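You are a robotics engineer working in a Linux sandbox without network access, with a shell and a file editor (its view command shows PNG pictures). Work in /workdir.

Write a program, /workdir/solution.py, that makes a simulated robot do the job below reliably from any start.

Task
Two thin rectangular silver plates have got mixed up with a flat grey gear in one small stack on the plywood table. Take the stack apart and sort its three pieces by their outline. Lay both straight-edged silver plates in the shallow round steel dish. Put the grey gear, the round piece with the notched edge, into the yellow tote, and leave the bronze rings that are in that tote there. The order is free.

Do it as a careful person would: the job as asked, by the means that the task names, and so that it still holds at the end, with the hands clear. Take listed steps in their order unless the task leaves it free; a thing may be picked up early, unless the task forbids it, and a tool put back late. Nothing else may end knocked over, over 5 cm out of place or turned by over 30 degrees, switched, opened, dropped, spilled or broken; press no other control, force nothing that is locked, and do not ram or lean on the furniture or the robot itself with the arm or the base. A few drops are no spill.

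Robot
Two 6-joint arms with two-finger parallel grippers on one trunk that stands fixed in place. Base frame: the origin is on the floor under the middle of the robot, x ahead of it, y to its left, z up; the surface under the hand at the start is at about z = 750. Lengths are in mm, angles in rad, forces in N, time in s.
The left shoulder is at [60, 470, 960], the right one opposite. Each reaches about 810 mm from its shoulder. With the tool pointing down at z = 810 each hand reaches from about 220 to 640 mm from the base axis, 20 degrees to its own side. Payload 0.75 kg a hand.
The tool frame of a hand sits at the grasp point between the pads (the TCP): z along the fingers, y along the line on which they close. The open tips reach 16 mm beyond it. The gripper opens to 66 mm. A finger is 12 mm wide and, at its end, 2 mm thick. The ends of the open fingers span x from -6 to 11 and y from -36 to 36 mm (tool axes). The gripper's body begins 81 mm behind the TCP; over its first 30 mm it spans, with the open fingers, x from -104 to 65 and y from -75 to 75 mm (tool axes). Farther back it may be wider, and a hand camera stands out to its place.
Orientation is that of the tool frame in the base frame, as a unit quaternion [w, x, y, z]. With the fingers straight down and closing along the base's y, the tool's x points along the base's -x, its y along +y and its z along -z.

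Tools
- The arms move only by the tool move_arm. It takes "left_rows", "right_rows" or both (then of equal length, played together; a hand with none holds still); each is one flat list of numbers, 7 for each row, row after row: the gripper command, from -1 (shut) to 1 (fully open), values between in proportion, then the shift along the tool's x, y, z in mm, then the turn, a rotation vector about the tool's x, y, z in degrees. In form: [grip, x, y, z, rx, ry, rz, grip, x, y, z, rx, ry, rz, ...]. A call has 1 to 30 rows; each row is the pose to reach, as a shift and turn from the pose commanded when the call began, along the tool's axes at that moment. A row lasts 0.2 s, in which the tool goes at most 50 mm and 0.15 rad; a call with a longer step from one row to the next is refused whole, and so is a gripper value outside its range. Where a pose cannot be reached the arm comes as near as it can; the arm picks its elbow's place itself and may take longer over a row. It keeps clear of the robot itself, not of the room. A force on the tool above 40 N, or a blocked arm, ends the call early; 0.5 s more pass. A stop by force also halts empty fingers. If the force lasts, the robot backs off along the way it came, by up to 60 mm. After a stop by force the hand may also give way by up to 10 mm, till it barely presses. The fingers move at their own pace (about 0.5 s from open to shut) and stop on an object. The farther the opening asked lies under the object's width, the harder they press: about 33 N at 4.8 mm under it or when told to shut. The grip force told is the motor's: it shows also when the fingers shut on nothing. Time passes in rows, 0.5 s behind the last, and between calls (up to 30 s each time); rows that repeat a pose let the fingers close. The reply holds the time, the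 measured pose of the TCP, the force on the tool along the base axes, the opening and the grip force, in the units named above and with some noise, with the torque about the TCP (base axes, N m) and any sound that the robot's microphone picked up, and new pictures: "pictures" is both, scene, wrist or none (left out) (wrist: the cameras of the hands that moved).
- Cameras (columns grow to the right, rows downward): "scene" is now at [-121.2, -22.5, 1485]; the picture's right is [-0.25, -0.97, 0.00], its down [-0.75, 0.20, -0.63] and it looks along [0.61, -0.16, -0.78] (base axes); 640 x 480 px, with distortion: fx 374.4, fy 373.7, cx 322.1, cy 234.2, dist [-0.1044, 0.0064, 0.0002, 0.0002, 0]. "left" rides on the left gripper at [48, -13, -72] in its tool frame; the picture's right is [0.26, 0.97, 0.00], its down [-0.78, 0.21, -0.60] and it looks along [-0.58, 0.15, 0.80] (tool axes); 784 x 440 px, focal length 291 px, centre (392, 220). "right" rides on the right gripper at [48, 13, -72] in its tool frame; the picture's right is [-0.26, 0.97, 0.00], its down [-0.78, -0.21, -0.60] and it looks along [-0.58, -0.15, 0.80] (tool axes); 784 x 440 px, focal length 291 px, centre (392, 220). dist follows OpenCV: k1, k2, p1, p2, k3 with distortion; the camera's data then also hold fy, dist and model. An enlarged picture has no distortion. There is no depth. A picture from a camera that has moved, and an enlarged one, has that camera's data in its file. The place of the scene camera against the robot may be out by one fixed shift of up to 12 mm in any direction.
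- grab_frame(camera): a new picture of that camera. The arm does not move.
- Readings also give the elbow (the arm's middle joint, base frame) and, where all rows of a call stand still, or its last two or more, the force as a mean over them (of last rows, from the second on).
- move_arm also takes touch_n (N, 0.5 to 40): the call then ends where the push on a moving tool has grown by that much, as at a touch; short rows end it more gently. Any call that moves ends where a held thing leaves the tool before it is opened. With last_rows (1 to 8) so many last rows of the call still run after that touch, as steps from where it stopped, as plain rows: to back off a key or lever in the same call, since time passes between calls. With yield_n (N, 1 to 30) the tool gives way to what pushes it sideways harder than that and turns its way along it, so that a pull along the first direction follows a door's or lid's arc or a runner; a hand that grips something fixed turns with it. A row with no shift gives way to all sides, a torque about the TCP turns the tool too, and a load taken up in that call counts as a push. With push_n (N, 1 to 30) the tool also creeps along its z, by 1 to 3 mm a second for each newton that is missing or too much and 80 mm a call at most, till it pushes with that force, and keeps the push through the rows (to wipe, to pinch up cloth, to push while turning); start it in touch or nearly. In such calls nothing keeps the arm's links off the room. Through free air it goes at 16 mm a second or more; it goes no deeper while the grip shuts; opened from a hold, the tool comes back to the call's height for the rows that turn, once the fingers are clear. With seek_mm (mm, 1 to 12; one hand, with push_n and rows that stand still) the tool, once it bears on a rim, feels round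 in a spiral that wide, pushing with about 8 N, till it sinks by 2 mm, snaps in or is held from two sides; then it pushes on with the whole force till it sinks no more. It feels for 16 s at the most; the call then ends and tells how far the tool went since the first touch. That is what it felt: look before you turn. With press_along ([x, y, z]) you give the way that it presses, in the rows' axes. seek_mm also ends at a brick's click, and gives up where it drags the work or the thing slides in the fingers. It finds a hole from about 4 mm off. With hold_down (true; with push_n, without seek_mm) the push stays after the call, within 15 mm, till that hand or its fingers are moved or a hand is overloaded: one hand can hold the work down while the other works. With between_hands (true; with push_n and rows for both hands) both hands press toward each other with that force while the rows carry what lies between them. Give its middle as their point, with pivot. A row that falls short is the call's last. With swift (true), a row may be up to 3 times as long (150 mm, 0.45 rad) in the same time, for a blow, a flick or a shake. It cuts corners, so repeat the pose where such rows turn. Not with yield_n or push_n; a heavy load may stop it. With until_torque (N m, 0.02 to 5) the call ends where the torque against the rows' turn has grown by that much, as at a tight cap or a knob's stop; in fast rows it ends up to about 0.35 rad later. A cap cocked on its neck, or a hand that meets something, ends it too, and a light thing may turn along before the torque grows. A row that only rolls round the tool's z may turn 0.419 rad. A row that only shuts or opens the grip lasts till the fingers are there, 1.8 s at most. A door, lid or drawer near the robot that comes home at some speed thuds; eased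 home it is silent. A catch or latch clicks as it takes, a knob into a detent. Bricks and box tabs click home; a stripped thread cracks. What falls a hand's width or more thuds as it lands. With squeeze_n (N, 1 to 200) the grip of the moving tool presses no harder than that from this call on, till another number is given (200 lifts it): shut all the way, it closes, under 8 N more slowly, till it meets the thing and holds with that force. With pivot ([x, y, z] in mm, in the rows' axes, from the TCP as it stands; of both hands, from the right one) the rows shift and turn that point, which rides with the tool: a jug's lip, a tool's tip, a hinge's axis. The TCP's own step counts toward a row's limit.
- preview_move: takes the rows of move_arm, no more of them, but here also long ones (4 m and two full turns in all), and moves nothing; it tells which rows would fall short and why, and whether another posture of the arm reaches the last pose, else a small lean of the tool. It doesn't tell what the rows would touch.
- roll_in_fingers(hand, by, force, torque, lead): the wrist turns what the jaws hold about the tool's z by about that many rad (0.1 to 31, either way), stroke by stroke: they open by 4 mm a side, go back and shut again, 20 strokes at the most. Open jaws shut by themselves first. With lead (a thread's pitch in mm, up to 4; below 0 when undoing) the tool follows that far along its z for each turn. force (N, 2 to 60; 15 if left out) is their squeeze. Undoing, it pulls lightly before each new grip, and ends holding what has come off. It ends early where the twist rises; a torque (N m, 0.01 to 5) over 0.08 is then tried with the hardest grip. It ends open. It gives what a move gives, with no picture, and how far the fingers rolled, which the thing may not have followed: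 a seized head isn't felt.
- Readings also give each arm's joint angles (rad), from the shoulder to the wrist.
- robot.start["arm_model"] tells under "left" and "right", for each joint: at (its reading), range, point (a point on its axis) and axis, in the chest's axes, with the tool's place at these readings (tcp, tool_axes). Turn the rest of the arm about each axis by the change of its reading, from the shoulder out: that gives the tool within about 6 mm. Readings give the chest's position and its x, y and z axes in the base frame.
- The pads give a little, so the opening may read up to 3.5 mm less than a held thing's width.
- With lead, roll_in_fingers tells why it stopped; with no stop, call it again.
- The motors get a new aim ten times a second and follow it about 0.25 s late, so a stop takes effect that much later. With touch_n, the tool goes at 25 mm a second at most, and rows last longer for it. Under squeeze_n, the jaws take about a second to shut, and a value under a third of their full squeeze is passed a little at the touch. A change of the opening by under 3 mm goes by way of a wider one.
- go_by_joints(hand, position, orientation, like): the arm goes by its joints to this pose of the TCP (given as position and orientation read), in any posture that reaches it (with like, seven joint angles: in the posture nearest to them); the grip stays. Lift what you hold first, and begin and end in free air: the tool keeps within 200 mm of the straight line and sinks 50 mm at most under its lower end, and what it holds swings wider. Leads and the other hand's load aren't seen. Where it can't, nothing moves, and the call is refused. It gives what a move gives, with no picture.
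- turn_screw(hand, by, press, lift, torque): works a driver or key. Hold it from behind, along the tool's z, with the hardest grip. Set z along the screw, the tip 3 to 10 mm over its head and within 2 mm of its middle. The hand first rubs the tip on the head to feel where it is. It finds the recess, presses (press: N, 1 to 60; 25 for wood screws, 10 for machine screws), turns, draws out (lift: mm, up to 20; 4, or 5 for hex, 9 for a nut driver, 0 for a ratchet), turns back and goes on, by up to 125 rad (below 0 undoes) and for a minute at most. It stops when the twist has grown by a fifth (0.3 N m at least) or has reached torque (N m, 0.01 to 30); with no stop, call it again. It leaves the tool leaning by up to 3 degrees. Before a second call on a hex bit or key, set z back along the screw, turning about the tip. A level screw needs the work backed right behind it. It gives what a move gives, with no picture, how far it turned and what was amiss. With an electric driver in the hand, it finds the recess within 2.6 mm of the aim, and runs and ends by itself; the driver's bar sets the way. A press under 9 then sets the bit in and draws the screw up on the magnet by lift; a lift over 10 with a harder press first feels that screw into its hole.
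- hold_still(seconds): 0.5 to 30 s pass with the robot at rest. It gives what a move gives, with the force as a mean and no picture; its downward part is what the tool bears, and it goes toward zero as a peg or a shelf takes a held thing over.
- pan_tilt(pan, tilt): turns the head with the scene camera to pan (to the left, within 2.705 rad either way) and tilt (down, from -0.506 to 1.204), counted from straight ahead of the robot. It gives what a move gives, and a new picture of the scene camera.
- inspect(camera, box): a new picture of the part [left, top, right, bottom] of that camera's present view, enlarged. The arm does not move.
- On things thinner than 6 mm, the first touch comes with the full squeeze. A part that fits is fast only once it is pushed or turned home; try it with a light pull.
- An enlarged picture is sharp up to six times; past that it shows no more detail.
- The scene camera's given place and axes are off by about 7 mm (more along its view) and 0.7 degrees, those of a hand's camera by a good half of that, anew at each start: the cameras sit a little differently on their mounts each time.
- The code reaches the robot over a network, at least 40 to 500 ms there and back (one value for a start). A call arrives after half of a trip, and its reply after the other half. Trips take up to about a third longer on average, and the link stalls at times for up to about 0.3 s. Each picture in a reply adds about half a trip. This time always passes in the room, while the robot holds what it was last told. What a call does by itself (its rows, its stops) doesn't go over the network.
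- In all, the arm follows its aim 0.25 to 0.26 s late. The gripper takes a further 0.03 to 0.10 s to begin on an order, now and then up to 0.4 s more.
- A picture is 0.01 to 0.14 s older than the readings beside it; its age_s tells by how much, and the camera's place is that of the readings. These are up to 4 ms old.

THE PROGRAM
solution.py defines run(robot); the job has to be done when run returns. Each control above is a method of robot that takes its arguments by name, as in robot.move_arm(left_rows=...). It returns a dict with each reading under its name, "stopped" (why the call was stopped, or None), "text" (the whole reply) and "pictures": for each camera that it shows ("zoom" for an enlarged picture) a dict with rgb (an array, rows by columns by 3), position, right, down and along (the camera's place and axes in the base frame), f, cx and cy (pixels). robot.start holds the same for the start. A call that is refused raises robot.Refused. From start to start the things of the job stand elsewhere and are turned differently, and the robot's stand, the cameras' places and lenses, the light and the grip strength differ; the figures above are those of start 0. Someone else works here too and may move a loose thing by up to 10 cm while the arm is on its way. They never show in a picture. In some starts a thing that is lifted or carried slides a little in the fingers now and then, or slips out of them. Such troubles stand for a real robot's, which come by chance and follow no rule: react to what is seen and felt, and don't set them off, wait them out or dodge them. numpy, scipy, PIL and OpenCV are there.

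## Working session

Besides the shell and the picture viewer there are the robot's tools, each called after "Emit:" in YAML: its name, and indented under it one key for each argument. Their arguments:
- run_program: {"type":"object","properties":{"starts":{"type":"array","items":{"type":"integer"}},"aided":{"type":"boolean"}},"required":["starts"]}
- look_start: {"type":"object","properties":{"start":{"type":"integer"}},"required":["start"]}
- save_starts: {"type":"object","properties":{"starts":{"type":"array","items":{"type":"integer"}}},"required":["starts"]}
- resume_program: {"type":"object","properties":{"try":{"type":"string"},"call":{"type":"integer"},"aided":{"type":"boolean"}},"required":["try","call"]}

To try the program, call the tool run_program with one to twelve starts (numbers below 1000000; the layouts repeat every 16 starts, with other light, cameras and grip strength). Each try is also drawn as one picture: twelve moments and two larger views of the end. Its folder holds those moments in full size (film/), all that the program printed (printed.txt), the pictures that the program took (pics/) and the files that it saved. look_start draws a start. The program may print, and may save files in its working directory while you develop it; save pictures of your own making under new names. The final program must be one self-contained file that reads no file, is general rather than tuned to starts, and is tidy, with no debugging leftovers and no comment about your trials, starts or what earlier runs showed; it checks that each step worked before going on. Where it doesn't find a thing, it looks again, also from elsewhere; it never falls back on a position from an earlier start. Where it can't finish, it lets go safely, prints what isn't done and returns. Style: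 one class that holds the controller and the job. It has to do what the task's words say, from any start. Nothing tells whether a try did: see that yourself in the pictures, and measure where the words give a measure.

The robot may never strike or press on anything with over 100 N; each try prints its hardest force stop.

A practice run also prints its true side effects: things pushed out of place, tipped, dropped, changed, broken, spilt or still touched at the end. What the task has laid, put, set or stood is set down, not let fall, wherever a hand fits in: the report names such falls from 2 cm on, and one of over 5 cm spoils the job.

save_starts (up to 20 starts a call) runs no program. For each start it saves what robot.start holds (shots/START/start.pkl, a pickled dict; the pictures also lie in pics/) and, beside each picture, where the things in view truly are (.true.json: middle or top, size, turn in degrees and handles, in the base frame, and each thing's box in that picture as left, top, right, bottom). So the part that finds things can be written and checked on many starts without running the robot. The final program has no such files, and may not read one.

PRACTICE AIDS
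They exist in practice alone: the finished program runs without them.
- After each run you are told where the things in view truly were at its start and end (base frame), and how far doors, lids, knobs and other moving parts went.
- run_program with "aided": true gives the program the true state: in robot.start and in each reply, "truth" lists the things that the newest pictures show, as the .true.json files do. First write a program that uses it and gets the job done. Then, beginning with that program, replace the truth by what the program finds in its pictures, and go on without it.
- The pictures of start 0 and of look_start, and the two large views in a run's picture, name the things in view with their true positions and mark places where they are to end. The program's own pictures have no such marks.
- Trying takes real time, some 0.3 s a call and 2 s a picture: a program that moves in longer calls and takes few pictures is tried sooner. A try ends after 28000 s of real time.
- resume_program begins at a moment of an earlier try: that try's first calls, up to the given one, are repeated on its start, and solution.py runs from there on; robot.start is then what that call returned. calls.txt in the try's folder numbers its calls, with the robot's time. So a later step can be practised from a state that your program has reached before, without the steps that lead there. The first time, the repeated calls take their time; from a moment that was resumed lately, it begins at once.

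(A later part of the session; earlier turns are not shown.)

```bash
cd /workdir && sed -n 1,520p solution.py
```

```text
"""Sorts a stack of two plates and a gear: the plates into the steel dish, the gear into the yellow tote.

The scene camera tells what lies where. The hand camera then measures each piece and each container
just before the fingers go down. Lengths are in mm, angles in rad.
"""
import itertools
from types import SimpleNamespace

import cv2
import numpy as np
from scipy import ndimage as ndi
from scipy.optimize import least_squares, minimize
from scipy.spatial.transform import Rotation

HANDS = ("left", "right")
JOINTS = [0, 1, 3, 4, 5, 6]
UP = np.array([0.0, 0.0, 1.0])
DOWN = np.diag([-1.0, 1.0, -1.0])
TIP = np.array([1.35, 0.0, 16.0])
OPEN = 66.0
HAND_LENGTH = 216.0
HOVER = 840.0
TABLE = 750.0
DECK_EDGE = 190.0
CORNERS = np.array([[1, 1, 0], [-1, 1, 0], [-1, -1, 0], [1, -1, 0]]) / 2
PLATE_FACE = np.array([68.0, 34.6, 0.0])
GEAR_RADII = np.array([20.3, 23.6])
GEAR_BORE = 4.9
RING_RADII = (7.2, 13.4)

# Each kind is a rounded rectangle: half sides of its core, radius round that, height.
SHAPES = {"plate": (35, 18, 0, 5), "gear": (0, 0, 24, 12), "ring": (0, 0, 14, 12), "dish": (0, 0, 75, 42),
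          "tote": (70, 95, 6, 50), "other": (0, 0, 32, 45), "deck": (200, 600, 0, 80)}
# Containers: thickness of the wall at the rim, its inward slope, height of the floor.
HOLLOWS = {"dish": (3, 0.43, 13.5), "tote": (6, 0.06, 4)}
WALLS = ("dish", "tote", "deck", "other")
HOMES = {"plate": "dish", "gear": "tote"}
COUNTS = {"plate": 2, "gear": 1}
WIDTHS = {"plate": (31.5, 38.0), "gear": (39.0, 49.5)}
GRIP_DEPTHS = {"plate": 9.5, "gear": 11.0}
IMPOSSIBLE = 100.0
FAIR = {"plate": 0.55, "gear": 0.35}
SURE = {"plate": 0.68, "gear": 0.45}
SPANS = {"dish": 58, "tote": 88}
SLIDE = 42.0
ROUNDS = 24
TRIES = 5


# ---- geometry

def turn(vector):
    return cv2.Rodrigues(np.asarray(vector, float))[0]


def turns(vectors):
    return Rotation.from_rotvec(vectors).as_matrix()


def turn_of(matrix):
    return Rotation.from_matrix(matrix).as_rotvec()


def spin(angle):
    return turn([0.0, 0.0, angle])


def wrap(angle):
    return (angle + np.pi) % (2 * np.pi) - np.pi


def unit(v):
    return v / np.linalg.norm(v, axis=-1, keepdims=True)


def apart(a, b):
    """The distance between points as seen from above."""
    return np.linalg.norm((np.asarray(a) - b)[..., :2], axis=-1)


def circle(count):
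    angles = np.arange(count) * 2 * np.pi / count
    return np.stack([np.cos(angles), np.sin(angles), np.zeros(count)], -1)


def level_grid(middle, half, step):
    s = np.arange(-round(half / step), round(half / step) + 1) * step
    return np.asarray(middle, float) + np.stack(np.broadcast_arrays(s[:, None], s, 0.0), -1)


def thing(kind, top, yaw=0.0, up=UP, score=1.0):
    """Something on the table; top is the middle of its upper face or rim, up that face's normal."""
    return SimpleNamespace(kind=kind, top=np.array(top, float), yaw=yaw, up=up, score=score)


def floor_of(container):
    return container.top[2] - SHAPES[container.kind][3] + HOLLOWS[container.kind][2]


def axes_of(item):
    across = np.cross(UP, item.up)
    return turn(across / np.sinc(np.arcsin(min(np.linalg.norm(across), 1)) / np.pi)) @ spin(item.yaw)


def outside(item, points):
    """How far the points lie outside the thing's outline as seen from above; negative within."""
    *half, radius, _ = SHAPES[item.kind]
    d = np.abs((points - item.top) @ spin(item.yaw))[..., :2] - half
    return np.linalg.norm(np.maximum(d, 0), axis=-1) + np.minimum(d.max(-1), 0) - radius


def near_deck(point):
    return point[0] < DECK_EDGE + 65


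def holds(container, item):
    return outside(container, item.top) < -8 and item.top[2] < container.top[2] - 2


def clearance(items, points):
    """The least gap between the things and each set of points; a set belongs on its lowest point's side of a wall."""
    least, lowest = np.full(points.shape[:-2], 30.0), points[..., 2].argmin(-1)[..., None]
    for item in items:
        side, above = outside(item, points), points[..., 2] - item.top[2]
        if item.kind in HOLLOWS:
            wall, slope, _ = HOLLOWS[item.kind]
            side = side - slope * np.minimum(above, 0)
            side = np.where(np.take_along_axis(side, lowest, -1) > 0, side, -side - wall)
        least = np.minimum(least, np.maximum(side, above).min(-1))
    return least


def gripper_points(openings):
    """Corners of the fingers and of the gripper's body in tool axes, from the point between the tips."""
    points = [(x, y, -97) for x in (-104, -20, 65) for y in (-75, 0, 75)]
    for opening, side, h in itertools.product(openings, (-1, 1), (0, 6, 12, 20, 28, 36, 45, 55, 67, 80)):
        thick = 1.6 + 0.36 * h if h < 45 else 40
        points += [(x, side * (opening / 2 + y), -h) for x in (-5 - 0.19 * h, 0, 5 + 0.22 * h) for y in (0, thick)]
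    return np.array(points, float)


def body_points(kind):
    """Points on the underside of a piece in its own axes, from the middle of its upper face."""
    *half, radius, height = SHAPES[kind]
    ways = circle(24)
    rim = np.clip(ways * 50, [-half[0], -half[1], 0], [*half, 0]) + ways * radius
    return np.vstack([rim, rim[::3] / 2]) - UP * height


def hull_of(piece):
    """Points on the upper face and on the underside of a piece."""
    below = body_points(piece.kind)
    return piece.top + np.vstack([below * [1, 1, 0], below]) @ axes_of(piece).T


def under_rim(container, piece):
    """Whether a piece on the table would catch on the container's flaring wall when lifted."""
    hull = hull_of(piece)
    return ((outside(container, hull) < -5) & (hull[:, 2] < container.top[2] - 20)).any()


def lies_on(upper, lower):
    face = np.split(hull_of(upper), 2)[0]
    over = face[outside(lower, face) < -1]
    return len(over) > 0 and np.mean((over - lower.top) @ lower.up) > 2


# ---- the arms

def forward(arm, q):
    """The pose of the TCP and its Jacobian at these joint angles."""
    rotation, shift, axes, points = np.eye(3), np.zeros(3), [], []
    for axis, point, angle in zip(arm.axis, arm.point, q - arm.at):
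        axes.append(rotation @ axis)
        points.append(rotation @ point + shift)
        joint = turn(axis * angle)
        rotation, shift = rotation @ joint, shift + rotation @ (point - joint @ point)
    tcp = rotation @ arm.tcp + shift
    return tcp, rotation @ arm.tool, np.hstack([np.cross(axes, tcp - np.array(points)), axes]).T


def inverse(arm, position, axes, q):
    q = np.array(q, float)
    for _ in range(40):
        p, a, jacobian = forward(arm, q)
        error = np.r_[position - p, turn_of(axes @ a.T)]
        if np.abs(error * [1, 1, 1, 500, 500, 500]).max() < 0.03:
            return q
        step = np.linalg.lstsq(jacobian, error, rcond=None)[0]
        q += step / max(1, np.abs(step).max() / 0.3)
    raise RuntimeError("a pose is out of reach")


def heading(arm, points):
    d = points - arm.shoulder
    return np.arctan2(d[..., 1], d[..., 0])


def yaw_of(arm, tips, axes):
    """The hand's turn about the vertical, counted so that the wrist need not roll past its stop."""
    ahead = heading(arm, tips)
    return ahead + wrap(np.arctan2(-axes[..., 0, 1], axes[..., 1, 1]) - ahead)


def pitched(angles):
    """Hand axes with the fingers swung forward, away from the camera, about the line on which they close."""
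    return turns(np.multiply.outer(angles, [0, -1, 0])) @ DOWN


def leaning(arm, points, angles):
    """Turns about the points that bring the wrist toward the shoulder."""
    return turns(np.cross(unit((points - arm.shoulder) * [1, 1, 0]), UP) * np.asarray(angles)[..., None])


def lean_needed(arm, points):
    return np.arcsin(np.clip((apart(points, arm.shoulder) - 560) / HAND_LENGTH, 0, 1))


def strain(arm, tips, axes):
    """The cost of hand poses; it grows toward full stretch and toward the end of the wrist's roll."""
    stretch = np.linalg.norm(tips + 70 * UP - HAND_LENGTH * axes[..., 2] - arm.shoulder, axis=-1)
    roll = np.abs(yaw_of(arm, tips, axes) - heading(arm, tips))
    return ((np.maximum(stretch - 555, 0) / 15) ** 2 + (roll / 1.6) ** 2
            + 2 * IMPOSSIBLE * ((stretch > 590) | (stretch < 220) | (roll > 2.7)))


def within_reach(arm, tip, axes, stretch=583):
    """The nearest point at the same height that the fingertips reach with the wrist no farther out than stretch."""
    wrist = tip - HAND_LENGTH * axes[:, 2] - arm.shoulder
    return tip - unit(wrist * [1, 1, 0]) * max(apart(wrist, 0) - np.sqrt(stretch ** 2 - wrist[2] ** 2), 0)


def crowding(items, points, weight):
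    """The cost of coming near things with each set of points; walls may not be touched at all."""
    walls = clearance([item for item in items if item.kind in WALLS], points)
    small = clearance([item for item in items if item.kind not in WALLS], points)
    return 4 * np.exp(-np.maximum(walls, -9) / 3.5) + IMPOSSIBLE * (walls < -4) + weight / (1 + np.exp(small / 1.5))


def screening(containers, eyes, point):
    """The cost of looking at a point from each of these places closely past a container's rim."""
    cost = np.zeros(len(eyes))
    for container in (container for container in containers if container.top[2] > point[2]):
        crossing = point + (eyes - point) * (container.top[2] - point[2]) / (eyes[:, 2:] - point[2])
        cost += 0.4 * np.clip(24 - np.sign(outside(container, point)) * outside(container, crossing), 0, 30)
    return cost


def mirroring(piece, eyes):
    """The cost of looking at a piece from each of these places; the gear is unclear where it mirrors the deck."""
    return np.clip(0.8 * (eyes[:, 0] - piece.top[0]), 0, 40) * (piece.kind == "gear" and near_deck(piece.top))


def unlike(tips, axes, tip, own_axes):
    """How much hand poses differ from one pose; a shift along the fingers does not count."""
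    aside = np.linalg.norm(np.cross(tips - tip, axes[..., 2]), axis=-1)
    return 4 * np.linalg.norm(axes - own_axes, axis=(-2, -1)) + aside / 20


def combinations(*choices):
    return [grid.ravel() for grid in np.meshgrid(*choices, indexing="ij")]


# ---- pictures

def view_of(picture):
    return dict(rgb=picture["rgb"], f=picture["f"], centre=np.array([picture["cx"], picture["cy"]]),
                eye=np.array(picture["position"]), axes=np.array([picture[k] for k in ("right", "down", "along")]))


def project(view, points):
    c = (np.asarray(points, float) - view["eye"]) @ view["axes"].T
    return c[..., :2] / np.maximum(c[..., 2:], 1e-3) * view["f"] + view["centre"]


def at_height(view, points, z):
    """Where the camera's rays through the points reach the height z."""
    rays = points - view["eye"]
    return view["eye"] + rays * (z - view["eye"][2]) / rays[..., 2:]


def pixels_per_mm(view, point):
    return view["f"] / max((point - view["eye"]) @ view["axes"][2], 10)


def sample(image, pixels):
    return ndi.map_coordinates(image, [pixels[..., 1], pixels[..., 0]], order=1, cval=np.nan)


def seen(view, name, points, blur=0.0):
    """One of the view's maps at these points, blurred by so many mm; NaN where they are hidden."""
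    sigma = blur * pixels_per_mm(view, points.reshape(-1, 3).mean(0))
    image = cv2.GaussianBlur(view[name], (0, 0), sigma) if sigma > 0.5 else view[name]
    return sample(np.where(view["hidden"], np.nan, image), project(view, points))


def add_colours(view, wood):
    """Adds maps that compare each pixel with the plywood, so that light and colour cast do not matter."""
    rgb = cv2.GaussianBlur(view["rgb"].astype(np.float32), (0, 0), 0.8)
    warm = (rgb[..., 0] + rgb[..., 1]) / 2
    ratio = (rgb[..., 2] + 1) / (warm + 1)
    low, high = (0.45, 0.84) if wood is None else (wood - 0.07, wood + 0.07)
    woody = (ratio > low) & (ratio < high) & (warm > 45) & (rgb[..., 0] > 0.92 * rgb[..., 1])
    if woody.mean() > 0.1:
        wood = float(np.median(ratio[woody]))
    level = np.median(warm[woody]) if woody.mean() > 0.05 else max(np.percentile(warm, 70), 45)
    usual = wood or 0.65
    view.update(wood=wood, blue=ratio / usual, light=warm / level, grey=(rgb[..., 2] - usual * warm) / level,
                pale=np.maximum(rgb[..., 2] - 0.55 * usual * warm, 0) / level)
    dark = (view["light"] < 0.33) & (view["blue"] > 0.75)
    parts, _ = ndi.label(ndi.binary_opening(dark, iterations=4))
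    border = np.concatenate([parts[5], parts[-6], parts[:, 5], parts[:, -6]])
    view["hidden"] = ndi.binary_dilation(np.isin(parts, border[border > 0]), iterations=4)
    return view


def hide(view, points):
    """The view without what lies behind the hull of these points."""
    mask = view["hidden"].astype(np.uint8)
    hull = cv2.convexHull(np.rint(project(view, points)).astype(np.int32))
    return {**view, "hidden": cv2.fillConvexPoly(mask, hull, 1) > 0}


def peaks(score, least, spacing, most):
    """Indices of the highest local maxima of a map."""
    found = np.argwhere((score == ndi.maximum_filter(score, int(spacing))) & (score > least))
    return sorted(map(tuple, found), key=lambda at: -score[at])[:most]


def band(inner, outer, step, sector=None):
    """A kernel that takes the mean over an annulus, or over its part toward a direction."""
    offsets = level_grid([0, 0, 0], outer, step)
    radius = apart(offsets, 0)
    kernel = (radius >= inner) & (radius <= outer)
    if sector is not None:
        kernel &= offsets @ sector > 0.9 * radius
    return kernel / kernel.sum()


def hole_scores(plan, hole, inner, outer, step, spare=0):
    """For each point, how much darker it is than a ring round it; so many eighths of that may be dark too."""
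    known = np.isfinite(plan)
    plan = np.where(known, plan, 0).astype(np.float32)
    sectors = np.sort([cv2.filter2D(plan, -1, band(inner, outer, step, way)) for way in circle(8)], 0)
    ring = sectors[:spare + 1].mean(0)
    middle = cv2.filter2D(np.where(known, plan, 3).astype(np.float32), -1, band(0, hole, step))
    return np.clip((ring - middle) / (np.abs(ring) + 0.1), 0, 1)


def off_line(a, b, points):
    d = unit(b - a)
    return (points - a) @ [d[1], -d[0]]


def falling_edges(image, a, b, outward, reach, keep):
    """Straight edges near the line a-b at which the image falls: (strength, points), best first."""
    t = np.linspace(0.06, 0.94, 30)
    along = unit(b - a)
    normal = np.array([along[1], -along[0]])
    normal *= np.sign(normal @ outward)
    s = np.arange(-reach - 3, reach + 3.1, 0.5)
    grid = (a + t[:, None] * (b - a))[:, None] + s[:, None] * normal
    profile = np.mean([sample(image, grid + w * along) for w in (-1, 0, 1)], 0)
    fall = np.zeros_like(profile)
    fall[:, 2:-2] = np.nan_to_num(profile[:, :-4] - profile[:, 4:])
    skew = np.ceil(min(reach, 0.12 * np.linalg.norm(b - a)))
    shear = np.rint(2 * np.arange(-skew, skew + 1)[:, None] * (t - 0.5)).astype(int)
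    index = np.clip(np.arange(len(s)) + shear[:, :, None], 0, len(s) - 1)
    rows = np.arange(len(t))
    score = (np.sign(fall) * np.sqrt(np.abs(fall)))[rows[:, None], index].mean(1)
    best = score.max(0)
    edges = []
    for peak, in peaks(best, max(0.35 * best.max(), 1e-3), 9, keep + 1):
        window = np.clip(index[score[:, peak].argmax(), :, peak, None] + np.arange(-3, 4), 1, len(s) - 2)
        at = window[rows, fall[rows[:, None], window].argmax(1)]
        y0, y1, y2 = (fall[rows, at + k] for k in (-1, 0, 1))
        good = (y0 > 0) & (y2 > 0) & (y1 >= y0) & (y1 >= y2) & (y1 > 0.3 * np.percentile(y1, 80))
        if good.sum() >= 5:
            fine = 0.25 * (y0 - y2) / np.minimum(y0 - 2 * y1 + y2, -1e-9)
            edges.append((best[peak], (grid[rows, at] + fine[:, None] * normal)[good]))
    return edges[:keep]


def fit_mount(view, opening):
    """How far a hand camera (view, in the tool frame) sits off its given place; None if unclear."""
    edges, normals = [], []
    for side in (-1, 1):
        near, far = np.array([6.2, side * opening / 2, 16]), np.array([-3.5, side * opening / 2, 16])
        outer = near + [0, side * 1.6, 0]
        for a, b in ((outer, outer + [1.8, side * 2.9, -8]), (near, far), (far, far + [-1.5, 0, -8])):
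            edges.append(np.array([a, b]))
            a, b, inside = project(view, [a, b, near - [3.2, 0, 8]])
            normals.append(unit(b - a)[::-1] * [1, -1] * -np.sign(off_line(a, b, inside)))
    bright = cv2.GaussianBlur(view["rgb"].max(2).astype(np.float32), (0, 0), 0.8) + 10
    t = np.linspace(0.1, 0.9, 6)[:, None]
    step = np.repeat(normals, len(t), 0) * view["f"] / 130
    shifts = np.array(list(itertools.product(np.arange(-11, 11.1, 0.8), repeat=3)))
    pixels = project(view, np.concatenate([a + t * (b - a) for a, b in edges]) - shifts[:, None])
    soft = cv2.GaussianBlur(np.log(bright), (0, 0), view["f"] / 290)
    contrast = np.nan_to_num(sample(soft, pixels + step) - sample(soft, pixels - step))
    shift = shifts[np.minimum(contrast, 0.8).mean(1).argmax()]

    def misfit(x, found):
        return np.concatenate([off_line(*project(view, edge - x), f[0][1]) for edge, f in zip(edges, found)])

    for reach in (view["f"] / 90, 3):
        found = [falling_edges(-bright, *project(view, edge - shift), n, reach, 1) for edge, n in zip(edges, normals)]
        if not all(found):
            return None
        fit = least_squares(misfit, shift, args=(found,), loss="soft_l1", f_scale=0.5)
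        shift = fit.x
    return shift if np.median(np.abs(fit.fun)) < 1.5 else None


# ---- finding the pieces

def search_plates(view, middle, half):
    """Places near middle that have a plate's four straight edges, best first."""
    step = 0.8
    grid = level_grid(middle, half + 42, step)
    slopes = np.nan_to_num(np.gradient(seen(view, "grey", grid, 0.3), step)).astype(np.float32)
    size = grid.shape[:2]
    centre = ((size[0] - 1) / 2,) * 2
    best, best_yaw = np.zeros(size, np.float32), np.zeros(size)
    for yaw in np.arange(0, np.pi, np.pi / 60):
        warp = cv2.getRotationMatrix2D(centre, -np.degrees(yaw), 1)
        sides = []
        for axis in (0, 1):
            way = spin(yaw)[:2, axis].astype(np.float32)
            rise = cv2.warpAffine(np.tanh(np.tensordot(way, slopes, 1) / 0.02), warp, size)
            rise = ndi.uniform_filter1d(rise, int(0.9 * PLATE_FACE[1 - axis] / step), 1 - axis)
            for sign in (1, -1):
                strongest = ndi.maximum_filter1d(-sign * rise, 7 - 2 * axis, axis)
                sides.append(np.roll(strongest, -sign * round(PLATE_FACE[axis] / 2 / step), axis))
        score = (np.mean(sides, 0) + np.min(sides, 0)) / 2
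        score = cv2.warpAffine(score, warp, size, flags=cv2.INTER_LINEAR | cv2.WARP_INVERSE_MAP)
        best_yaw[score > best] = yaw
        best = np.maximum(best, score)
    best = ndi.gaussian_filter(best, 1) * (apart(grid, middle) <= half)
    return [thing("plate", grid[at], best_yaw[at], score=float(best[at])) for at in peaks(best, 0.3, 12 / step, 4)]


def fit_plate(view, guess, reach):
    """A plate's upper face in space, from its edges; the score is the share of them that fits."""
    image = np.where(view["hidden"], np.nan, view["grey"])
    x = np.r_[guess.top, guess.yaw, np.cross(UP, guess.up)[:2]]
    scale = pixels_per_mm(view, guess.top)
    steps = np.diag([0.1, 0.1, 0.1, 1e-3, 1e-3, 1e-3])

    def corners(x):
        return project(view, x[:3] + (CORNERS * PLATE_FACE) @ (turn([x[4], x[5], 0]) @ spin(x[3])).T)

    def misfit(x, edges):
        c = corners(x)
        return np.concatenate([off_line(c[i], c[(i + 1) % 4], e) / scale for i, e in enumerate(edges)] + [x[4:] * 0.6])

    def ends(points):
        mid = points.mean(0)
        d = np.linalg.svd(points - mid)[2][0]
        return mid + np.outer([-1, 1], d) * np.std((points - mid) @ d)

    for pixels, keep in ((reach * scale, 3), (max(0.7 * scale, 2), 1)):
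        c = corners(x)
        sides = [(a, b, a + b - 2 * c.mean(0), pixels, keep) for a, b in zip(c, np.roll(c, -1, 0))]
        found = [falling_edges(image, *side) or falling_edges(-image, *side) for side in sides]
        if not all(found):
            return None
        choices = []
        for edges in itertools.product(*[[(s / f[0][0], p, ends(p)) for s, p in f] for f in found]):
            y, short = x.copy(), [e[2] for e in edges]
            for _ in range(3):
                r = misfit(y, short)
                jacobian = np.array([misfit(y + d, short) - r for d in steps]).T
                y -= np.linalg.lstsq(jacobian, r, rcond=None)[0] @ steps
            cost = np.linalg.norm(misfit(y, short)) - 0.25 * sum(e[0] for e in edges)
            choices.append((cost, y, [e[1] for e in edges]))
        _, x, edges = min(choices, key=lambda choice: choice[0])
        fit = least_squares(misfit, x, args=(edges,), loss="soft_l1", f_scale=0.1, x_scale=np.diag(steps))
        x = fit.x
    share = np.sum(np.abs(fit.fun[:-2]) < max(0.15, 0.5 / scale)) / 120
    return thing("plate", x[:3], x[3], turn([x[4], x[5], 0]) @ UP, share)


def search_gears(view, middle, half):
    """Places near middle that have a dark bore in a grey disc, best first."""
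    grid = level_grid(middle, half + 18, 1.0)
    score = hole_scores(seen(view, "pale", grid, 0.4), 3.5, 8, 15, 1.0, 3) * (apart(grid, middle) <= half)
    return [thing("gear", grid[at]) for at in peaks(score, 0.08, 15, 4)]


def fit_gear(view, guess):
    """The gear's upper face in space; the score is the share of its outline that is notched."""
    x = np.r_[guess.top, np.cross(UP, guess.up)[:2]]
    leeway = np.r_[np.full(3, 0.25 * np.linalg.norm(view["eye"] - guess.top)), 0.7, 0.7]
    bounds, ways = (x - leeway, x + leeway), circle(152)

    def first_edges(x, ways, start, end):
        """Where rays that begin on the gear's face first leave it."""
        run = np.arange(start, end, np.copysign(0.1, end - start))
        rays = x[:3] + (ways[:, None] * run[:, None]) @ turn([x[3], x[4], 0]).T
        profile = np.log(seen(view, "pale", rays, 0.15) + 0.03)
        change = np.abs(np.gradient(ndi.uniform_filter1d(profile, 3, mode="nearest"), 0.1, axis=1))
        change = np.nan_to_num(change) * np.isfinite(np.cumsum(profile, 1))
        edge = (change == ndi.maximum_filter1d(change, 7)) & (change > np.maximum(0.1, 0.4 * change.max(1)[:, None]))
        return np.where(edge.any(1)[:, None], rays[np.arange(len(ways)), edge.argmax(1)], np.nan)

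    def radii(x, points):
        axes = turn([x[3], x[4], 0])
        eye = {"eye": (view["eye"] - x[:3]) @ axes}
        return apart(at_height(eye, (points - x[:3]) @ axes, 0), 0)

    def misfit(x, rim, bore, rough):
        r = radii(x, rim)
        nearest = GEAR_RADII.mean() if rough else GEAR_RADII[(r > GEAR_RADII.mean()).astype(int)]
        return np.r_[np.nan_to_num(np.r_[r - nearest, radii(x, bore) - GEAR_BORE], posinf=0), x[3:] * 2]

    for start, end, tolerance in ((10, 32, 2.0), (16.5, 26.5, 1.0), (16.5, 26.5, 0.3)):
        rim, bore = first_edges(x, ways, start, end), first_edges(x, circle(30), 10, 0)
        x = least_squares(misfit, x, args=(rim, bore, tolerance > 1), bounds=bounds, loss="cauchy", f_scale=tolerance,
                          x_scale=[1, 1, 1, 0.02, 0.02], max_nfev=40).x
```

View /workdir/runs/077_start282/film.png

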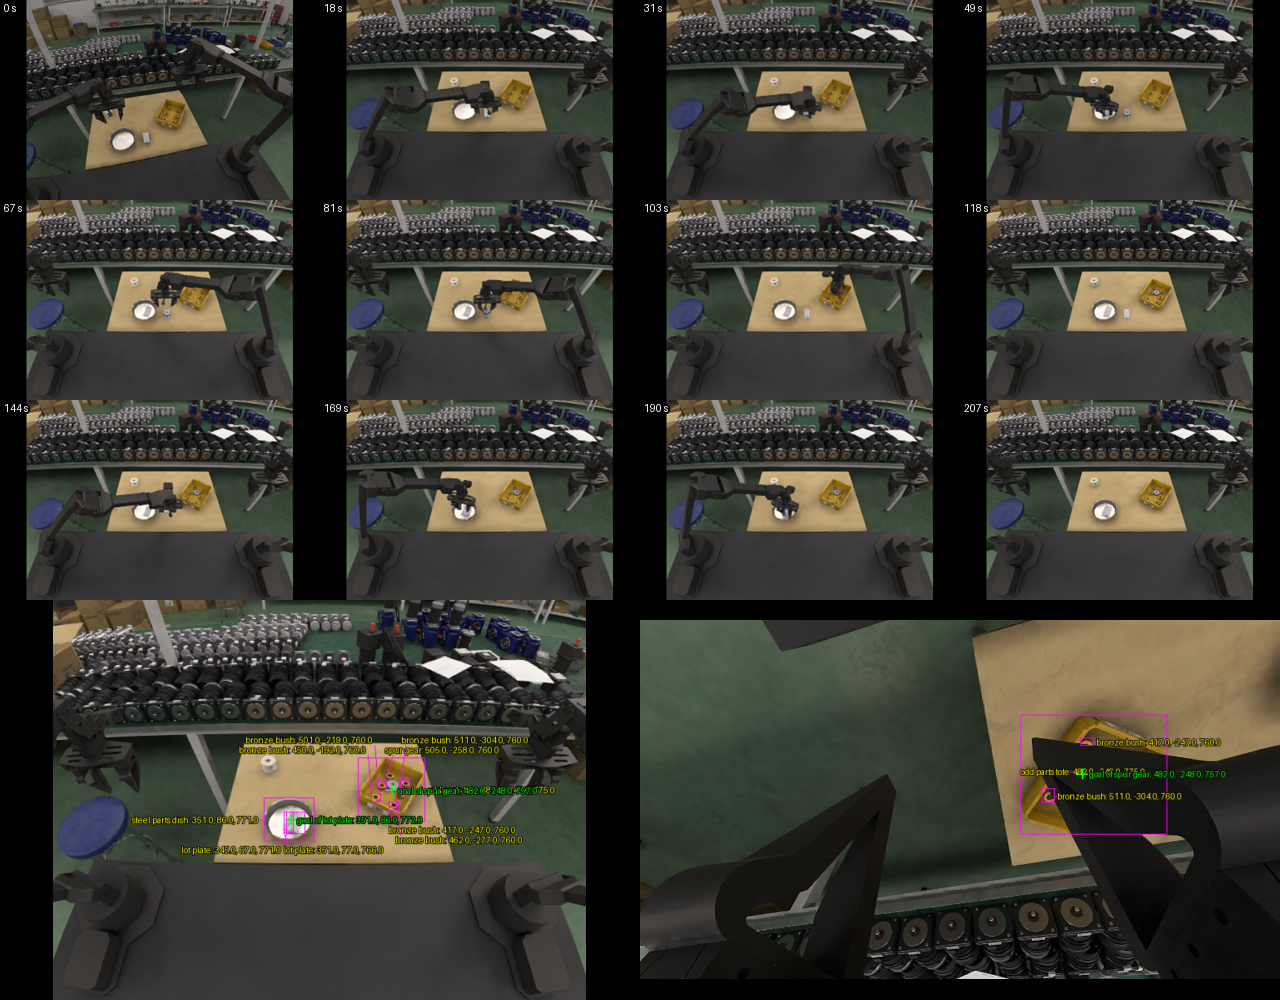

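```bash
cd /workdir && sed -n 520,1000p solution.py
```

```text
                          x_scale=[1, 1, 1, 0.02, 0.02], max_nfev=40).x
    r = np.nan_to_num(radii(x, rim))
    outline = 1.0 * (np.abs(r - GEAR_RADII[1]) < 0.8) - 1.0 * (np.abs(r - GEAR_RADII[0]) < 0.8)
    notched = min(2 * np.abs(np.fft.rfft(outline))[12:30].max() / len(ways), 1)
    return thing("gear", x[:3], 0.0, turn([x[3], x[4], 0]) @ UP, notched)


def find_upright_gear(view, middle, half):
    """The gear if it stands on its edge near middle, a narrow dark grey patch; its yaw is that of its faces' plane."""
    grid = level_grid([*middle[:2], TABLE + GEAR_RADII[1]], half, 1.0)
    blue, light = (seen(view, name, grid, 0.8) for name in ("blue", "light"))
    patches, count = ndi.label(ndi.binary_opening(blue > 1.14, iterations=2))
    for patch in (patches == k + 1 for k in range(count)):
        centre = grid[patch].mean(0)
        ways = np.linalg.svd(grid[patch] - centre, full_matrices=False)[2]
        length, width, _ = np.ptp(grid[patch] @ ways.T, axis=0)
        around = blue[ndi.binary_dilation(patch, iterations=5) & ~ndi.binary_dilation(patch, iterations=3)]
        if 42 < length < 58 and 9 < width < 30 and np.median(light[patch]) < 0.75 and np.mean(around < 1.14) > 0.85:
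            return thing("gear", centre + GEAR_RADII[1] * UP, np.arctan2(ways[0, 1], ways[0, 0]))
    return None


def fit_piece(view, guess):
    """The piece that the picture shows at a guess, or None if nothing there fits well."""
    fit = fit_plate(view, guess, 5) if guess.kind == "plate" else fit_gear(view, guess)
    leeway = 0.09 * (view["eye"][2] - guess.top[2]) + 20
    if fit and fit.score > FAIR[fit.kind] and fit.up[2] > 0.6 and abs(fit.top[2] - guess.top[2]) < leeway:
        return fit
    return None


def find_pieces(view, middles, half, expected=()):
    """The plates and the gear that the picture shows near any of the middles, the most fully seen first."""
    guesses = list(expected)
    for middle in middles:
        guesses += search_gears(view, middle, half) + search_plates(view, middle, half)
    pieces = []
    for fit in sorted(filter(None, (fit_piece(view, guess) for guess in guesses)), key=lambda fit: -fit.score):
        if not any(p.kind == fit.kind and apart(at_height(view, fit.top, p.top[2]), p.top) < 16 for p in pieces):
            pieces.append(fit)
    return pieces


def margin(piece):
    """How much better a piece fits its picture than a reflection or a label would."""
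    return piece.score - SURE[piece.kind]


def sure(pieces):
    return [piece for piece in pieces if margin(piece) > 0]


# ---- finding the containers

def silhouette(view, container, points):
    """How far the camera's rays through the points pass outside the container's colour."""
    depths = (0, 16, 32, 48) if container.kind == "tote" else (0,)
    return np.min([outside(container, at_height(view, points, container.top[2] - d)) + 0.08 * d for d in depths], 0)


def fit_container(view, guess, half):
    """The dish or tote within half of the guess; the score is the share of it that was seen. None if absent."""
    step = 2.5
    grid = level_grid(guess.top, half + 150, step)
    blue = np.nan_to_num(seen(view, "blue", grid, 0.8), nan=-1)
    if guess.kind == "tote":
        vote = np.clip((0.76 - blue) / 0.12, -1, 1) * (blue >= 0)
        vote[ndi.binary_fill_holes(vote > 0) & (vote < 0)] = 0
        yaws, full = np.radians(np.arange(-90, 90, 6)), 30000
    else:
        vote = np.clip((blue - 1.13) / 0.1, -1, 1) * (blue >= 0)
        beside_wood = ndi.distance_transform_edt(~ndi.binary_opening(vote < -0.5)) * step < 15
        vote *= (vote < 0) | beside_wood
        yaws, full = [0.0], 6000
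    vote *= step ** 2 / full
    offsets, away = level_grid([0, 0, 0], 130, step), apart(grid, guess.top)
    scores = np.array([
        cv2.filter2D(vote, -1, 1.0 * (outside(thing(guess.kind, [0, 0, 0], guess.yaw + yaw), offsets) < 0),
                     borderType=cv2.BORDER_CONSTANT) - 0.15 * abs(yaw) - 0.02 * away / half - (away > half)
        for yaw in yaws])
    k, *at = np.unravel_index(scores.argmax(), scores.shape)
    start = np.r_[grid[tuple(at)], guess.yaw + yaws[k]]
    near = (vote != 0) & (apart(grid, start[:3]) < 170)
    points, votes = grid[near], vote[near]

    def covered(x):
        return votes @ (0.5 - 0.5 * np.tanh(silhouette(view, thing(guess.kind, x[:3], x[3]), points) / 1.5))

    def cost(x):
        return 0.002 * ((x[2] - guess.top[2]) / 4) ** 2 + 0.02 * (x[3] - start[3]) ** 2 - covered(x)

    simplex = np.vstack([start, start + np.diag([6, 6, 3, 0.06])])
    x = minimize(cost, start, method="Nelder-Mead", options=dict(initial_simplex=simplex, xatol=0.1, fatol=1e-4)).x
    return thing(guess.kind, x[:3], x[3], score=covered(x)) if covered(x) > 0.15 else None


def find_rings(view, tote):
    grid = level_grid([*tote.top[:2], floor_of(tote) + SHAPES["ring"][3]], 125, 1.0)
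    score = hole_scores(seen(view, "light", grid, 0.5), 5, 8.5, 12, 1.0)
    bronze = ndi.uniform_filter(1.0 * (seen(view, "blue", grid) < 1.1), 21) > 0.6
    score = ndi.gaussian_filter(score, 1) * bronze * (outside(tote, grid) < -15)
    return [thing("ring", grid[at], score=float(score[at])) for at in peaks(score, 0.33, 31, 12)]


def ring_edges(view, grid):
    """For each point of a level grid of 1 mm, how much of a ring's bore and outline shows round it."""
    slopes = np.nan_to_num(np.gradient(np.log(seen(view, "light", grid, 0.4) + 0.05)))
    slopes /= np.sqrt(np.sum(slopes ** 2, 0) + 0.01)
    offsets = level_grid([0, 0, 0], 17, 1.0)
    radius = np.maximum(apart(offsets, 0), 1)
    bore, outline = (np.exp(-(radius - edge) ** 2 / 1.5) for edge in RING_RADII)
    weight = (0.6 * bore / bore.sum() - 0.4 * outline / outline.sum()) / radius
    return sum(cv2.filter2D(slopes[k], -1, weight * offsets[..., k]) for k in (0, 1))


def fit_rings(view, tote, tops, about):
    """The shift and the turn about a point that lay known rings on what shows of them; None if too little does."""
    grid = level_grid(tops.mean(0), 130, 1.0)
    in_sight = outside(tote, at_height(view, grid, tote.top[2])) < 0
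    edges = np.maximum(ring_edges(view, grid) - 0.1, 0) * in_sight
    x = np.zeros(4)
    for steps, counts in (([1.5, 1.5, 3, 0.025], [16, 16, 2, 9]), ([0.5, 0.5, 1, 0.008], [4, 4, 4, 4])):
        trials = x + np.stack(combinations(*[np.arange(-n, n + 1) for n in counts]), -1) * steps
        moved = about + trials[:, None, :3] + (tops - about) @ turns(np.outer(-trials[:, 3], UP))
        shown = np.nan_to_num(sample(edges, (at_height(view, moved, grid[0, 0, 2]) - grid[0, 0])[..., 1::-1]))
        best = np.argmax(shown.sum(1) - 0.05 * np.sum((trials / [20, 20, 5, 0.15]) ** 2, 1))
        x = trials[best]
    return (x[:3], x[3]) if shown[best].sum() > 0.55 and np.sum(shown[best] > 0.1) > 1 else None


def table_area(view, grid):
    """Which points of a level grid lie on the plywood top, and which of these are bare."""
    bare = np.abs(seen(view, "blue", grid, 1.0) - 0.97) < 0.17
    parts, _ = ndi.label(ndi.binary_opening(bare, iterations=2))
    sizes = np.bincount(parts.ravel(), minlength=2)[1:]
    area = np.zeros(bare.shape, np.uint8)
    if sizes.max() > 0:
        cells = np.argwhere(np.isin(parts, 1 + np.flatnonzero(sizes > 0.15 * sizes.max())))
        cv2.fillConvexPoly(area, cv2.convexHull(cells[:, ::-1].astype(np.int32)), 1)
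    return ndi.binary_erosion(area, iterations=2), bare


# ---- the controller and the job

class Sorter:
    """Looks at the table, carries the uppermost stray piece to its container, and looks again."""

    def __init__(self, robot):
        self.robot = robot
        self.state = dict(robot.start)
        self.arms = [self.describe(hand) for hand in HANDS]
        self.head = None
        self.wood = {hand: add_colours(view_of(self.state["pictures"][hand]), None)["wood"] for hand in HANDS}
        self.things = []
        self.bare_spots = np.zeros((0, 3))
        self.origin = np.zeros(3)
        self.held = None
        self.laid = {kind: [] for kind in COUNTS}
        self.fallen = {}
        self.failures = []

    def describe(self, hand):
        """An arm's geometry, and first guesses of what is learnt about it on the way."""
        model, picture = self.state["arm_model"][hand], self.state["pictures"][hand]
        chest = np.array(self.state["chest position"])
        arm = SimpleNamespace(
            name=hand, at=np.array(model["at"])[JOINTS], point=np.array(model["point"])[JOINTS] + chest,
            axis=unit(np.array(model["axis"])[JOINTS]), tcp=np.array(model["tcp"]) + chest,
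            tool=turn(turn_of(np.array(model["tool_axes"]).T)), command=None, grip=1.0, parked=False,
            lag=np.array([[-3.5, 4, 0, -4, -8, -4], [2.5, 45, 22, 4, 8, 4]]) / 1000,
            droop=np.eye(3), offset=np.zeros(3), mount_shift=np.zeros(3), calibrated=False, put_back=[])
        position, axes = self.read_pose(arm)
        arm.shoulder = arm.point[1]
        arm.eye = (picture["position"] - position) @ axes
        arm.sight = np.array([picture[k] for k in ("right", "down", "along")]) @ axes
        return arm

    # ---- readings

    def read_pose(self, arm):
        w, x, y, z = self.state[arm.name + "_orientation"]
        return np.array(self.state[arm.name + "_position"], float), Rotation.from_quat([x, y, z, w]).as_matrix()

    def joints(self):
        angles = np.array(self.state[self.arm.name + "_joint angles"])[JOINTS]
        return inverse(self.arm, *self.read_pose(self.arm), angles)

    def opening(self):
        return self.state[self.arm.name + "_opening"]

    def tilt(self, tip):
        """The turn from the hand's read to its true orientation; it swings round with the arm."""
        swing = spin(heading(self.arm, tip))
        return swing @ self.arm.droop @ swing.T

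    def pose(self):
        """The point between the fingertips, and the hand's true axes."""
        position, axes = self.read_pose(self.arm)
        tip = position + axes @ TIP
        return tip, self.tilt(tip) @ axes

    def load(self):
        """The held piece where it is now."""
        tip, axes = self.pose()
        own = axes @ pitched(self.held.pitch).T
        return thing(self.held.kind, tip + axes @ self.held.offset, np.arctan2(-own[0, 1], own[1, 1]), own[:, 2])

    # ---- motion

    def note(self, reply):
        """Takes in a reply, and raises if the call was cut short or the held piece is gone."""
        self.state.update(reply)
        trouble = reply["stopped"]
        if self.held and self.opening() < WIDTHS[self.held.kind][0] - 8:
            trouble = f"the {self.held.kind} slipped out of the fingers"
            self.fallen[self.held.kind], self.held = self.load().top - self.origin, None
        if trouble:
            self.break_off(trouble)

    def break_off(self, trouble):
        """Ends the present step after a call that left the commanded pose unknown."""
        self.arm.command = None
        if not self.held:
            self.aim_jaws(self.opening() + 6)
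        raise RuntimeError(trouble)

    def play(self, steps):
        """Plays rows, each a shift and a turn in tool axes."""
        rows = [float(v) for shift, swing in steps for v in (self.arm.grip, *shift, *np.degrees(swing))]
        self.note(self.robot.move_arm(**{self.arm.name + "_rows": rows}, pictures="none"))

    def send(self, poses):
        """Commands the TCP through these poses."""
        steps, (p0, a0) = [], self.arm.command
        for p, a in poses:
            w = turn_of(a0.T @ a)
            n = int(max(np.linalg.norm(p - p0) / 45, np.linalg.norm(w) / 0.14)) + 1
            steps += [(p0 + (p - p0) * i / n, a0 @ turn(w * i / n)) for i in range(1, n + 1)]
            p0, a0 = p, a
        for first in range(0, len(steps), 30):
            batch, (p0, a0) = steps[first:first + 30], self.arm.command
            self.play([((p - p0) @ a0, turn_of(a0.T @ a)) for p, a in batch])
            if "out of reach" in self.state["text"]:
                self.break_off("the arm fell short of a pose")
            self.arm.command = batch[-1]

    def regain(self):
        """At the start and after a stop: lifts the hand clear and gives it a pose that it is known to aim at."""
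        tip, axes = self.pose()
        if tip[2] < HOVER:
            way = (within_reach(self.arm, np.r_[tip[:2], HOVER], axes) - tip) @ axes
            self.play([(way * share, np.zeros(3)) for share in np.linspace(0.1, 1, 10)])
        position, axes = self.read_pose(self.arm)
        position, quaternion = position + 10 * UP, np.roll(Rotation.from_matrix(axes).as_quat(), 1)
        self.note(self.robot.go_by_joints(hand=self.arm.name, position=position.tolist(),
                                          orientation=quaternion.tolist(),
                                          like=self.state[self.arm.name + "_joint angles"]))
        self.arm.command = position, axes

    def move(self, tip, axes, speed=25.0, learn=True):
        """Takes the fingertips along a straight line, leading each joint by its friction."""
        arm = self.arm
        if arm.command is None:
            self.regain()
        arm.parked = False
        axes = self.tilt(tip).T @ axes
        p0, a0 = self.read_pose(arm)
        tip0 = p0 + a0 @ TIP
        twist = yaw_of(arm, tip, axes) - yaw_of(arm, tip0, a0)
        swing = turn_of(axes @ (spin(twist) @ a0).T)
        q0 = q = self.joints()
        aim = inverse(arm, *arm.command, q)
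        way, poses = np.zeros(6), []
        n = int(max(np.linalg.norm(tip - tip0) / speed, (abs(twist) + np.linalg.norm(swing)) / 0.08)) + 3
        for u in (1 - np.cos(np.pi * np.arange(1, n + 1) / n)) / 2:
            a = turn(swing * u) @ spin(twist * u) @ a0
            goal = inverse(arm, within_reach(arm, tip0 + u * (tip - tip0), a, 601) - a @ TIP, a, q)
            moving = np.abs(goal - q) > 0.001
            way, q = np.where(moving, np.sign(goal - q), way), np.where(moving, goal, q)
            wanted = np.where(way == 0, aim, goal - np.where(way > 0, *arm.lag))
            sudden = not poses and np.abs(wanted - aim - (goal - q0)).max() > 0.012
            poses += [forward(arm, aim + (wanted - aim) * k)[:2] for k in ((0.5, 0.8, 1) if sudden else (1,))]
            aim = wanted
        self.send(poses + poses[-1:])
        if learn:
            q = self.joints()
            news = np.clip(q - aim - np.where(way > 0, *arm.lag), -0.012, 0.012) * (way * (q - q0) > 0.003)
            arm.lag += news * np.where(way > 0, [[0.7], [0.3]], [[0.3], [0.7]])

    def rise(self, z, speed=10.0):
        if self.arm.command is None:
            self.regain()
        tip, axes = self.pose()
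        if tip[2] < z - 3:
            self.move(within_reach(self.arm, np.r_[tip[:2], z], axes), axes, speed)

    def feel_down(self, lowest):
        """Lowers the fingertips in small steps; tells whether something bore them above the lowest height."""
        z = self.pose()[0][2]
        while z > lowest:
            position, axes = self.arm.command
            self.send([(position - UP * step, axes) for step in (1.2, 2.4)])
            before, z = z, self.pose()[0][2]
            if before - z < 0.6:
                return True
        return False

    def aim_jaws(self, opening):
        self.arm.grip = float(np.clip(2 * opening / OPEN - 1, -1, 1))

    def jaws(self, opening, rows=3):
        self.aim_jaws(opening)
        self.send([self.arm.command] * rows)

    def take_up(self, arm):
        """Makes this the working arm: parks the other and shifts what is known to where this one finds it."""
        if arm is not self.arm:
            self.park()
        self.arm = arm
        self.shift_things(arm.offset - self.origin)

    def park(self):
        """Takes the empty hand out of the scene camera's view."""
        if not self.arm.parked:
            self.rise(HOVER + 10)
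            self.aim_jaws(OPEN)
            self.move(self.arm.shoulder * [1, 0.9, 1] + [190, 0, 75], DOWN, 35)
            self.arm.parked = True

    # ---- cameras

    def picture(self, camera, box=None):
        if box is None:
            picture = self.robot.grab_frame(camera=camera)["pictures"][camera]
        else:
            picture = self.robot.inspect(camera=camera, box=[int(v) for v in box])["pictures"]["zoom"]
        view = view_of(picture)
        if camera in HANDS:
            axes = turn(turn_of(view["axes"].T @ self.arm.sight))
            tip = view["eye"] + axes @ (TIP - self.arm.eye)
            view.update(self.hand_camera(tip, self.tilt(tip) @ axes))
        self.wood[camera] = add_colours(view, self.wood.get(camera))["wood"]
        return view

    def hand_camera(self, tip, axes):
        return dict(eye=tip + axes @ (self.arm.eye + self.arm.mount_shift - TIP), axes=self.arm.sight @ axes.T)

    def close_up(self, camera, middle, half):
        """A picture enlarged to a square round a point."""
        view = self.head
        if camera in HANDS:
            view = {**view_of(self.robot.start["pictures"][camera]), **self.hand_camera(*self.pose())}
        pixels = project(view, middle + CORNERS * 2 * half)
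        size = np.array(view["rgb"].shape[1::-1])
        low = np.clip(pixels.min(0), 0, size - 80)
        return self.picture(camera, [*low, *np.clip(pixels.max(0), low + 80, size)])

    def calibrate(self):
        """Finds the hand camera's true place from where it sees the open fingertips."""
        view = self.picture(self.arm.name, [225, 80, 560, 268])
        shift = fit_mount({**view, "eye": self.arm.eye, "axes": self.arm.sight}, self.opening())
        if shift is not None:
            self.arm.mount_shift, self.arm.calibrated = shift, True

    def level(self, pieces):
        """Corrects the hand's tilt, and the pieces just measured with it, by one of them that lies flat."""
        tip, _ = self.pose()
        flat = [piece for piece in pieces if min(piece.up[2], (piece.up @ self.tilt(tip))[2]) > np.cos(0.125)]
        if flat:
            best = max(flat, key=lambda piece: piece.score + (piece.kind == "plate"))
            fix, swing = turn(np.cross(best.up, UP)), spin(heading(self.arm, tip))
            self.arm.droop = swing.T @ fix @ swing @ self.arm.droop
            for piece in pieces:
                piece.top, piece.up = tip + fix @ (piece.top - tip), fix @ piece.up
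                piece.up = UP if piece.up[2] > np.cos(0.07) else piece.up

    # ---- what lies where

    def known(self, *kinds):
        return [item for item in self.things if item.kind in kinds]

    def within(self, container):
        return [item for item in self.known("ring", *COUNTS) if holds(container, item)]

    def home(self, kind):
        return self.known(HOMES[kind])[0]

    def at_home(self, kind):
        return [piece for piece in sure(self.known(kind)) if holds(self.home(kind), piece)]

    def missing(self, kind):
        """How many pieces have not been seen in their container; after a fall only those laid there count."""
        there = max(len(self.at_home(kind)), len(sure(self.laid[kind])))
        return max(COUNTS[kind] - (min(there, len(self.laid[kind])) if kind in self.fallen else there), 0)

    def strays(self):
        """Pieces outside their container, and such as fell into it and are yet to be laid down properly."""
        pieces = []
        for kind, laid in self.laid.items():
            inside = self.at_home(kind)
            if len(inside) < COUNTS[kind] or self.missing(kind):
                pieces += [piece for piece in self.known(kind) if not holds(self.home(kind), piece)]
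            if self.missing(kind) and kind in self.fallen and len(inside) > len(laid):
                places = np.reshape([piece.top for piece in laid], (-1, 3)) + self.home(kind).top
                pieces.append(max(inside, key=lambda piece: apart(places, piece.top).sum()))
        return pieces

    def failures_at(self, piece):
        """The hand's poses at which picking up a piece at this place has failed."""
        return [(tip + self.origin, axes) for place, tip, axes in self.failures
                if apart(place + self.origin, piece.top) < 24]

    def candidates(self):
        return [piece for piece in self.strays() if len(self.failures_at(piece)) < TRIES]

    def ground(self, point):
        """The height of the table, or of a container's floor, at a point."""
        return max([TABLE] + [floor_of(item) for item in self.known(*HOLLOWS) if outside(item, point) < -8])

    def shift_things(self, shift):
        """Shifts the map; the deck is part of the robot and stays."""
        self.origin = self.origin + shift
        for item in self.things:
            item.top = item.top + shift * (item.kind != "deck")

    def forget(self, items):
        self.things = [item for item in self.things if not any(item is gone for gone in items)]

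    def remember(self, items):
        """Newly seen things replace what was known of their kind, or not recognised, at their places."""
        self.forget([old for old in self.things for new in items
                     if apart(old.top, new.top) < {new.kind: 24, "other": 36}.get(old.kind, 0)])
        self.things += items

    def scene_pieces(self, view, middle, half):
        """Pieces near middle; the scene camera is too far off to tell their height or tilt."""
        return [thing(piece.kind, at_height(view, piece.top, middle[2]), piece.yaw, score=piece.score)
                for piece in find_pieces(view, [middle], half)]

    def hand_pieces(self, middle, half, expected=()):
        """Pieces near middle as the hand camera measures them.

        Beside a wall the view is aslant, so that more than one height is searched. A piece that has fallen
        may rest on a rim, and one in the deck's shadow is as dark as the fingers.
        """
        near = [container for container in self.known(*HOLLOWS) if abs(outside(container, middle)) < half + 20]
        middles = [middle, middle - 12 * UP] if near else [middle]
        rims = [np.r_[middle[:2], container.top[2] + 8] for container in near if self.fallen]
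        view = self.close_up(self.arm.name, middle, half + 45)
        view["hidden"] &= not near_deck(middle)
        return find_pieces(view, middles + rims, half + 10 * len(rims), expected)

    def overview(self):
        """A picture of the table and the two containers in it; the head turns till both are found."""
        for pan in (0.0, 0.3, -0.3):
            reply = self.robot.pan_tilt(pan=pan, tilt=0.9)
            self.note(reply)
            self.head = view_of(reply["pictures"]["scene"])
            view = self.close_up("scene", np.array([540.0, 0.0, TABLE]), 340)
            guesses = [thing(kind, [450, 0, TABLE + SHAPES[kind][3]]) for kind in HOLLOWS]
            found = [fit_container(view, guess, 400) for guess in guesses]
            if all(found):
                for container, guess in zip(found, guesses):
                    container.top = at_height(view, container.top, guess.top[2])
                return view, found
        raise RuntimeError("the dish and the tote are not both in view")

    def survey(self):
        """Parks the arms and maps the table afresh with the scene camera."""
        for arm in self.arms:
            self.take_up(arm)
            self.park()
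        view, containers = self.overview()
        deck = thing("deck", [DECK_EDGE - SHAPES["deck"][0], 0, TABLE + SHAPES["deck"][3]])
        self.things, self.origin = [deck, *containers], np.zeros(3)
        grid = level_grid([450, 0, TABLE + 8], 450, 3)
        area, bare = table_area(view, grid)
        for container in containers:
            middle = np.r_[container.top[:2], floor_of(container) + 8]
            close = self.close_up("scene", middle, SPANS[container.kind] + 35)
```

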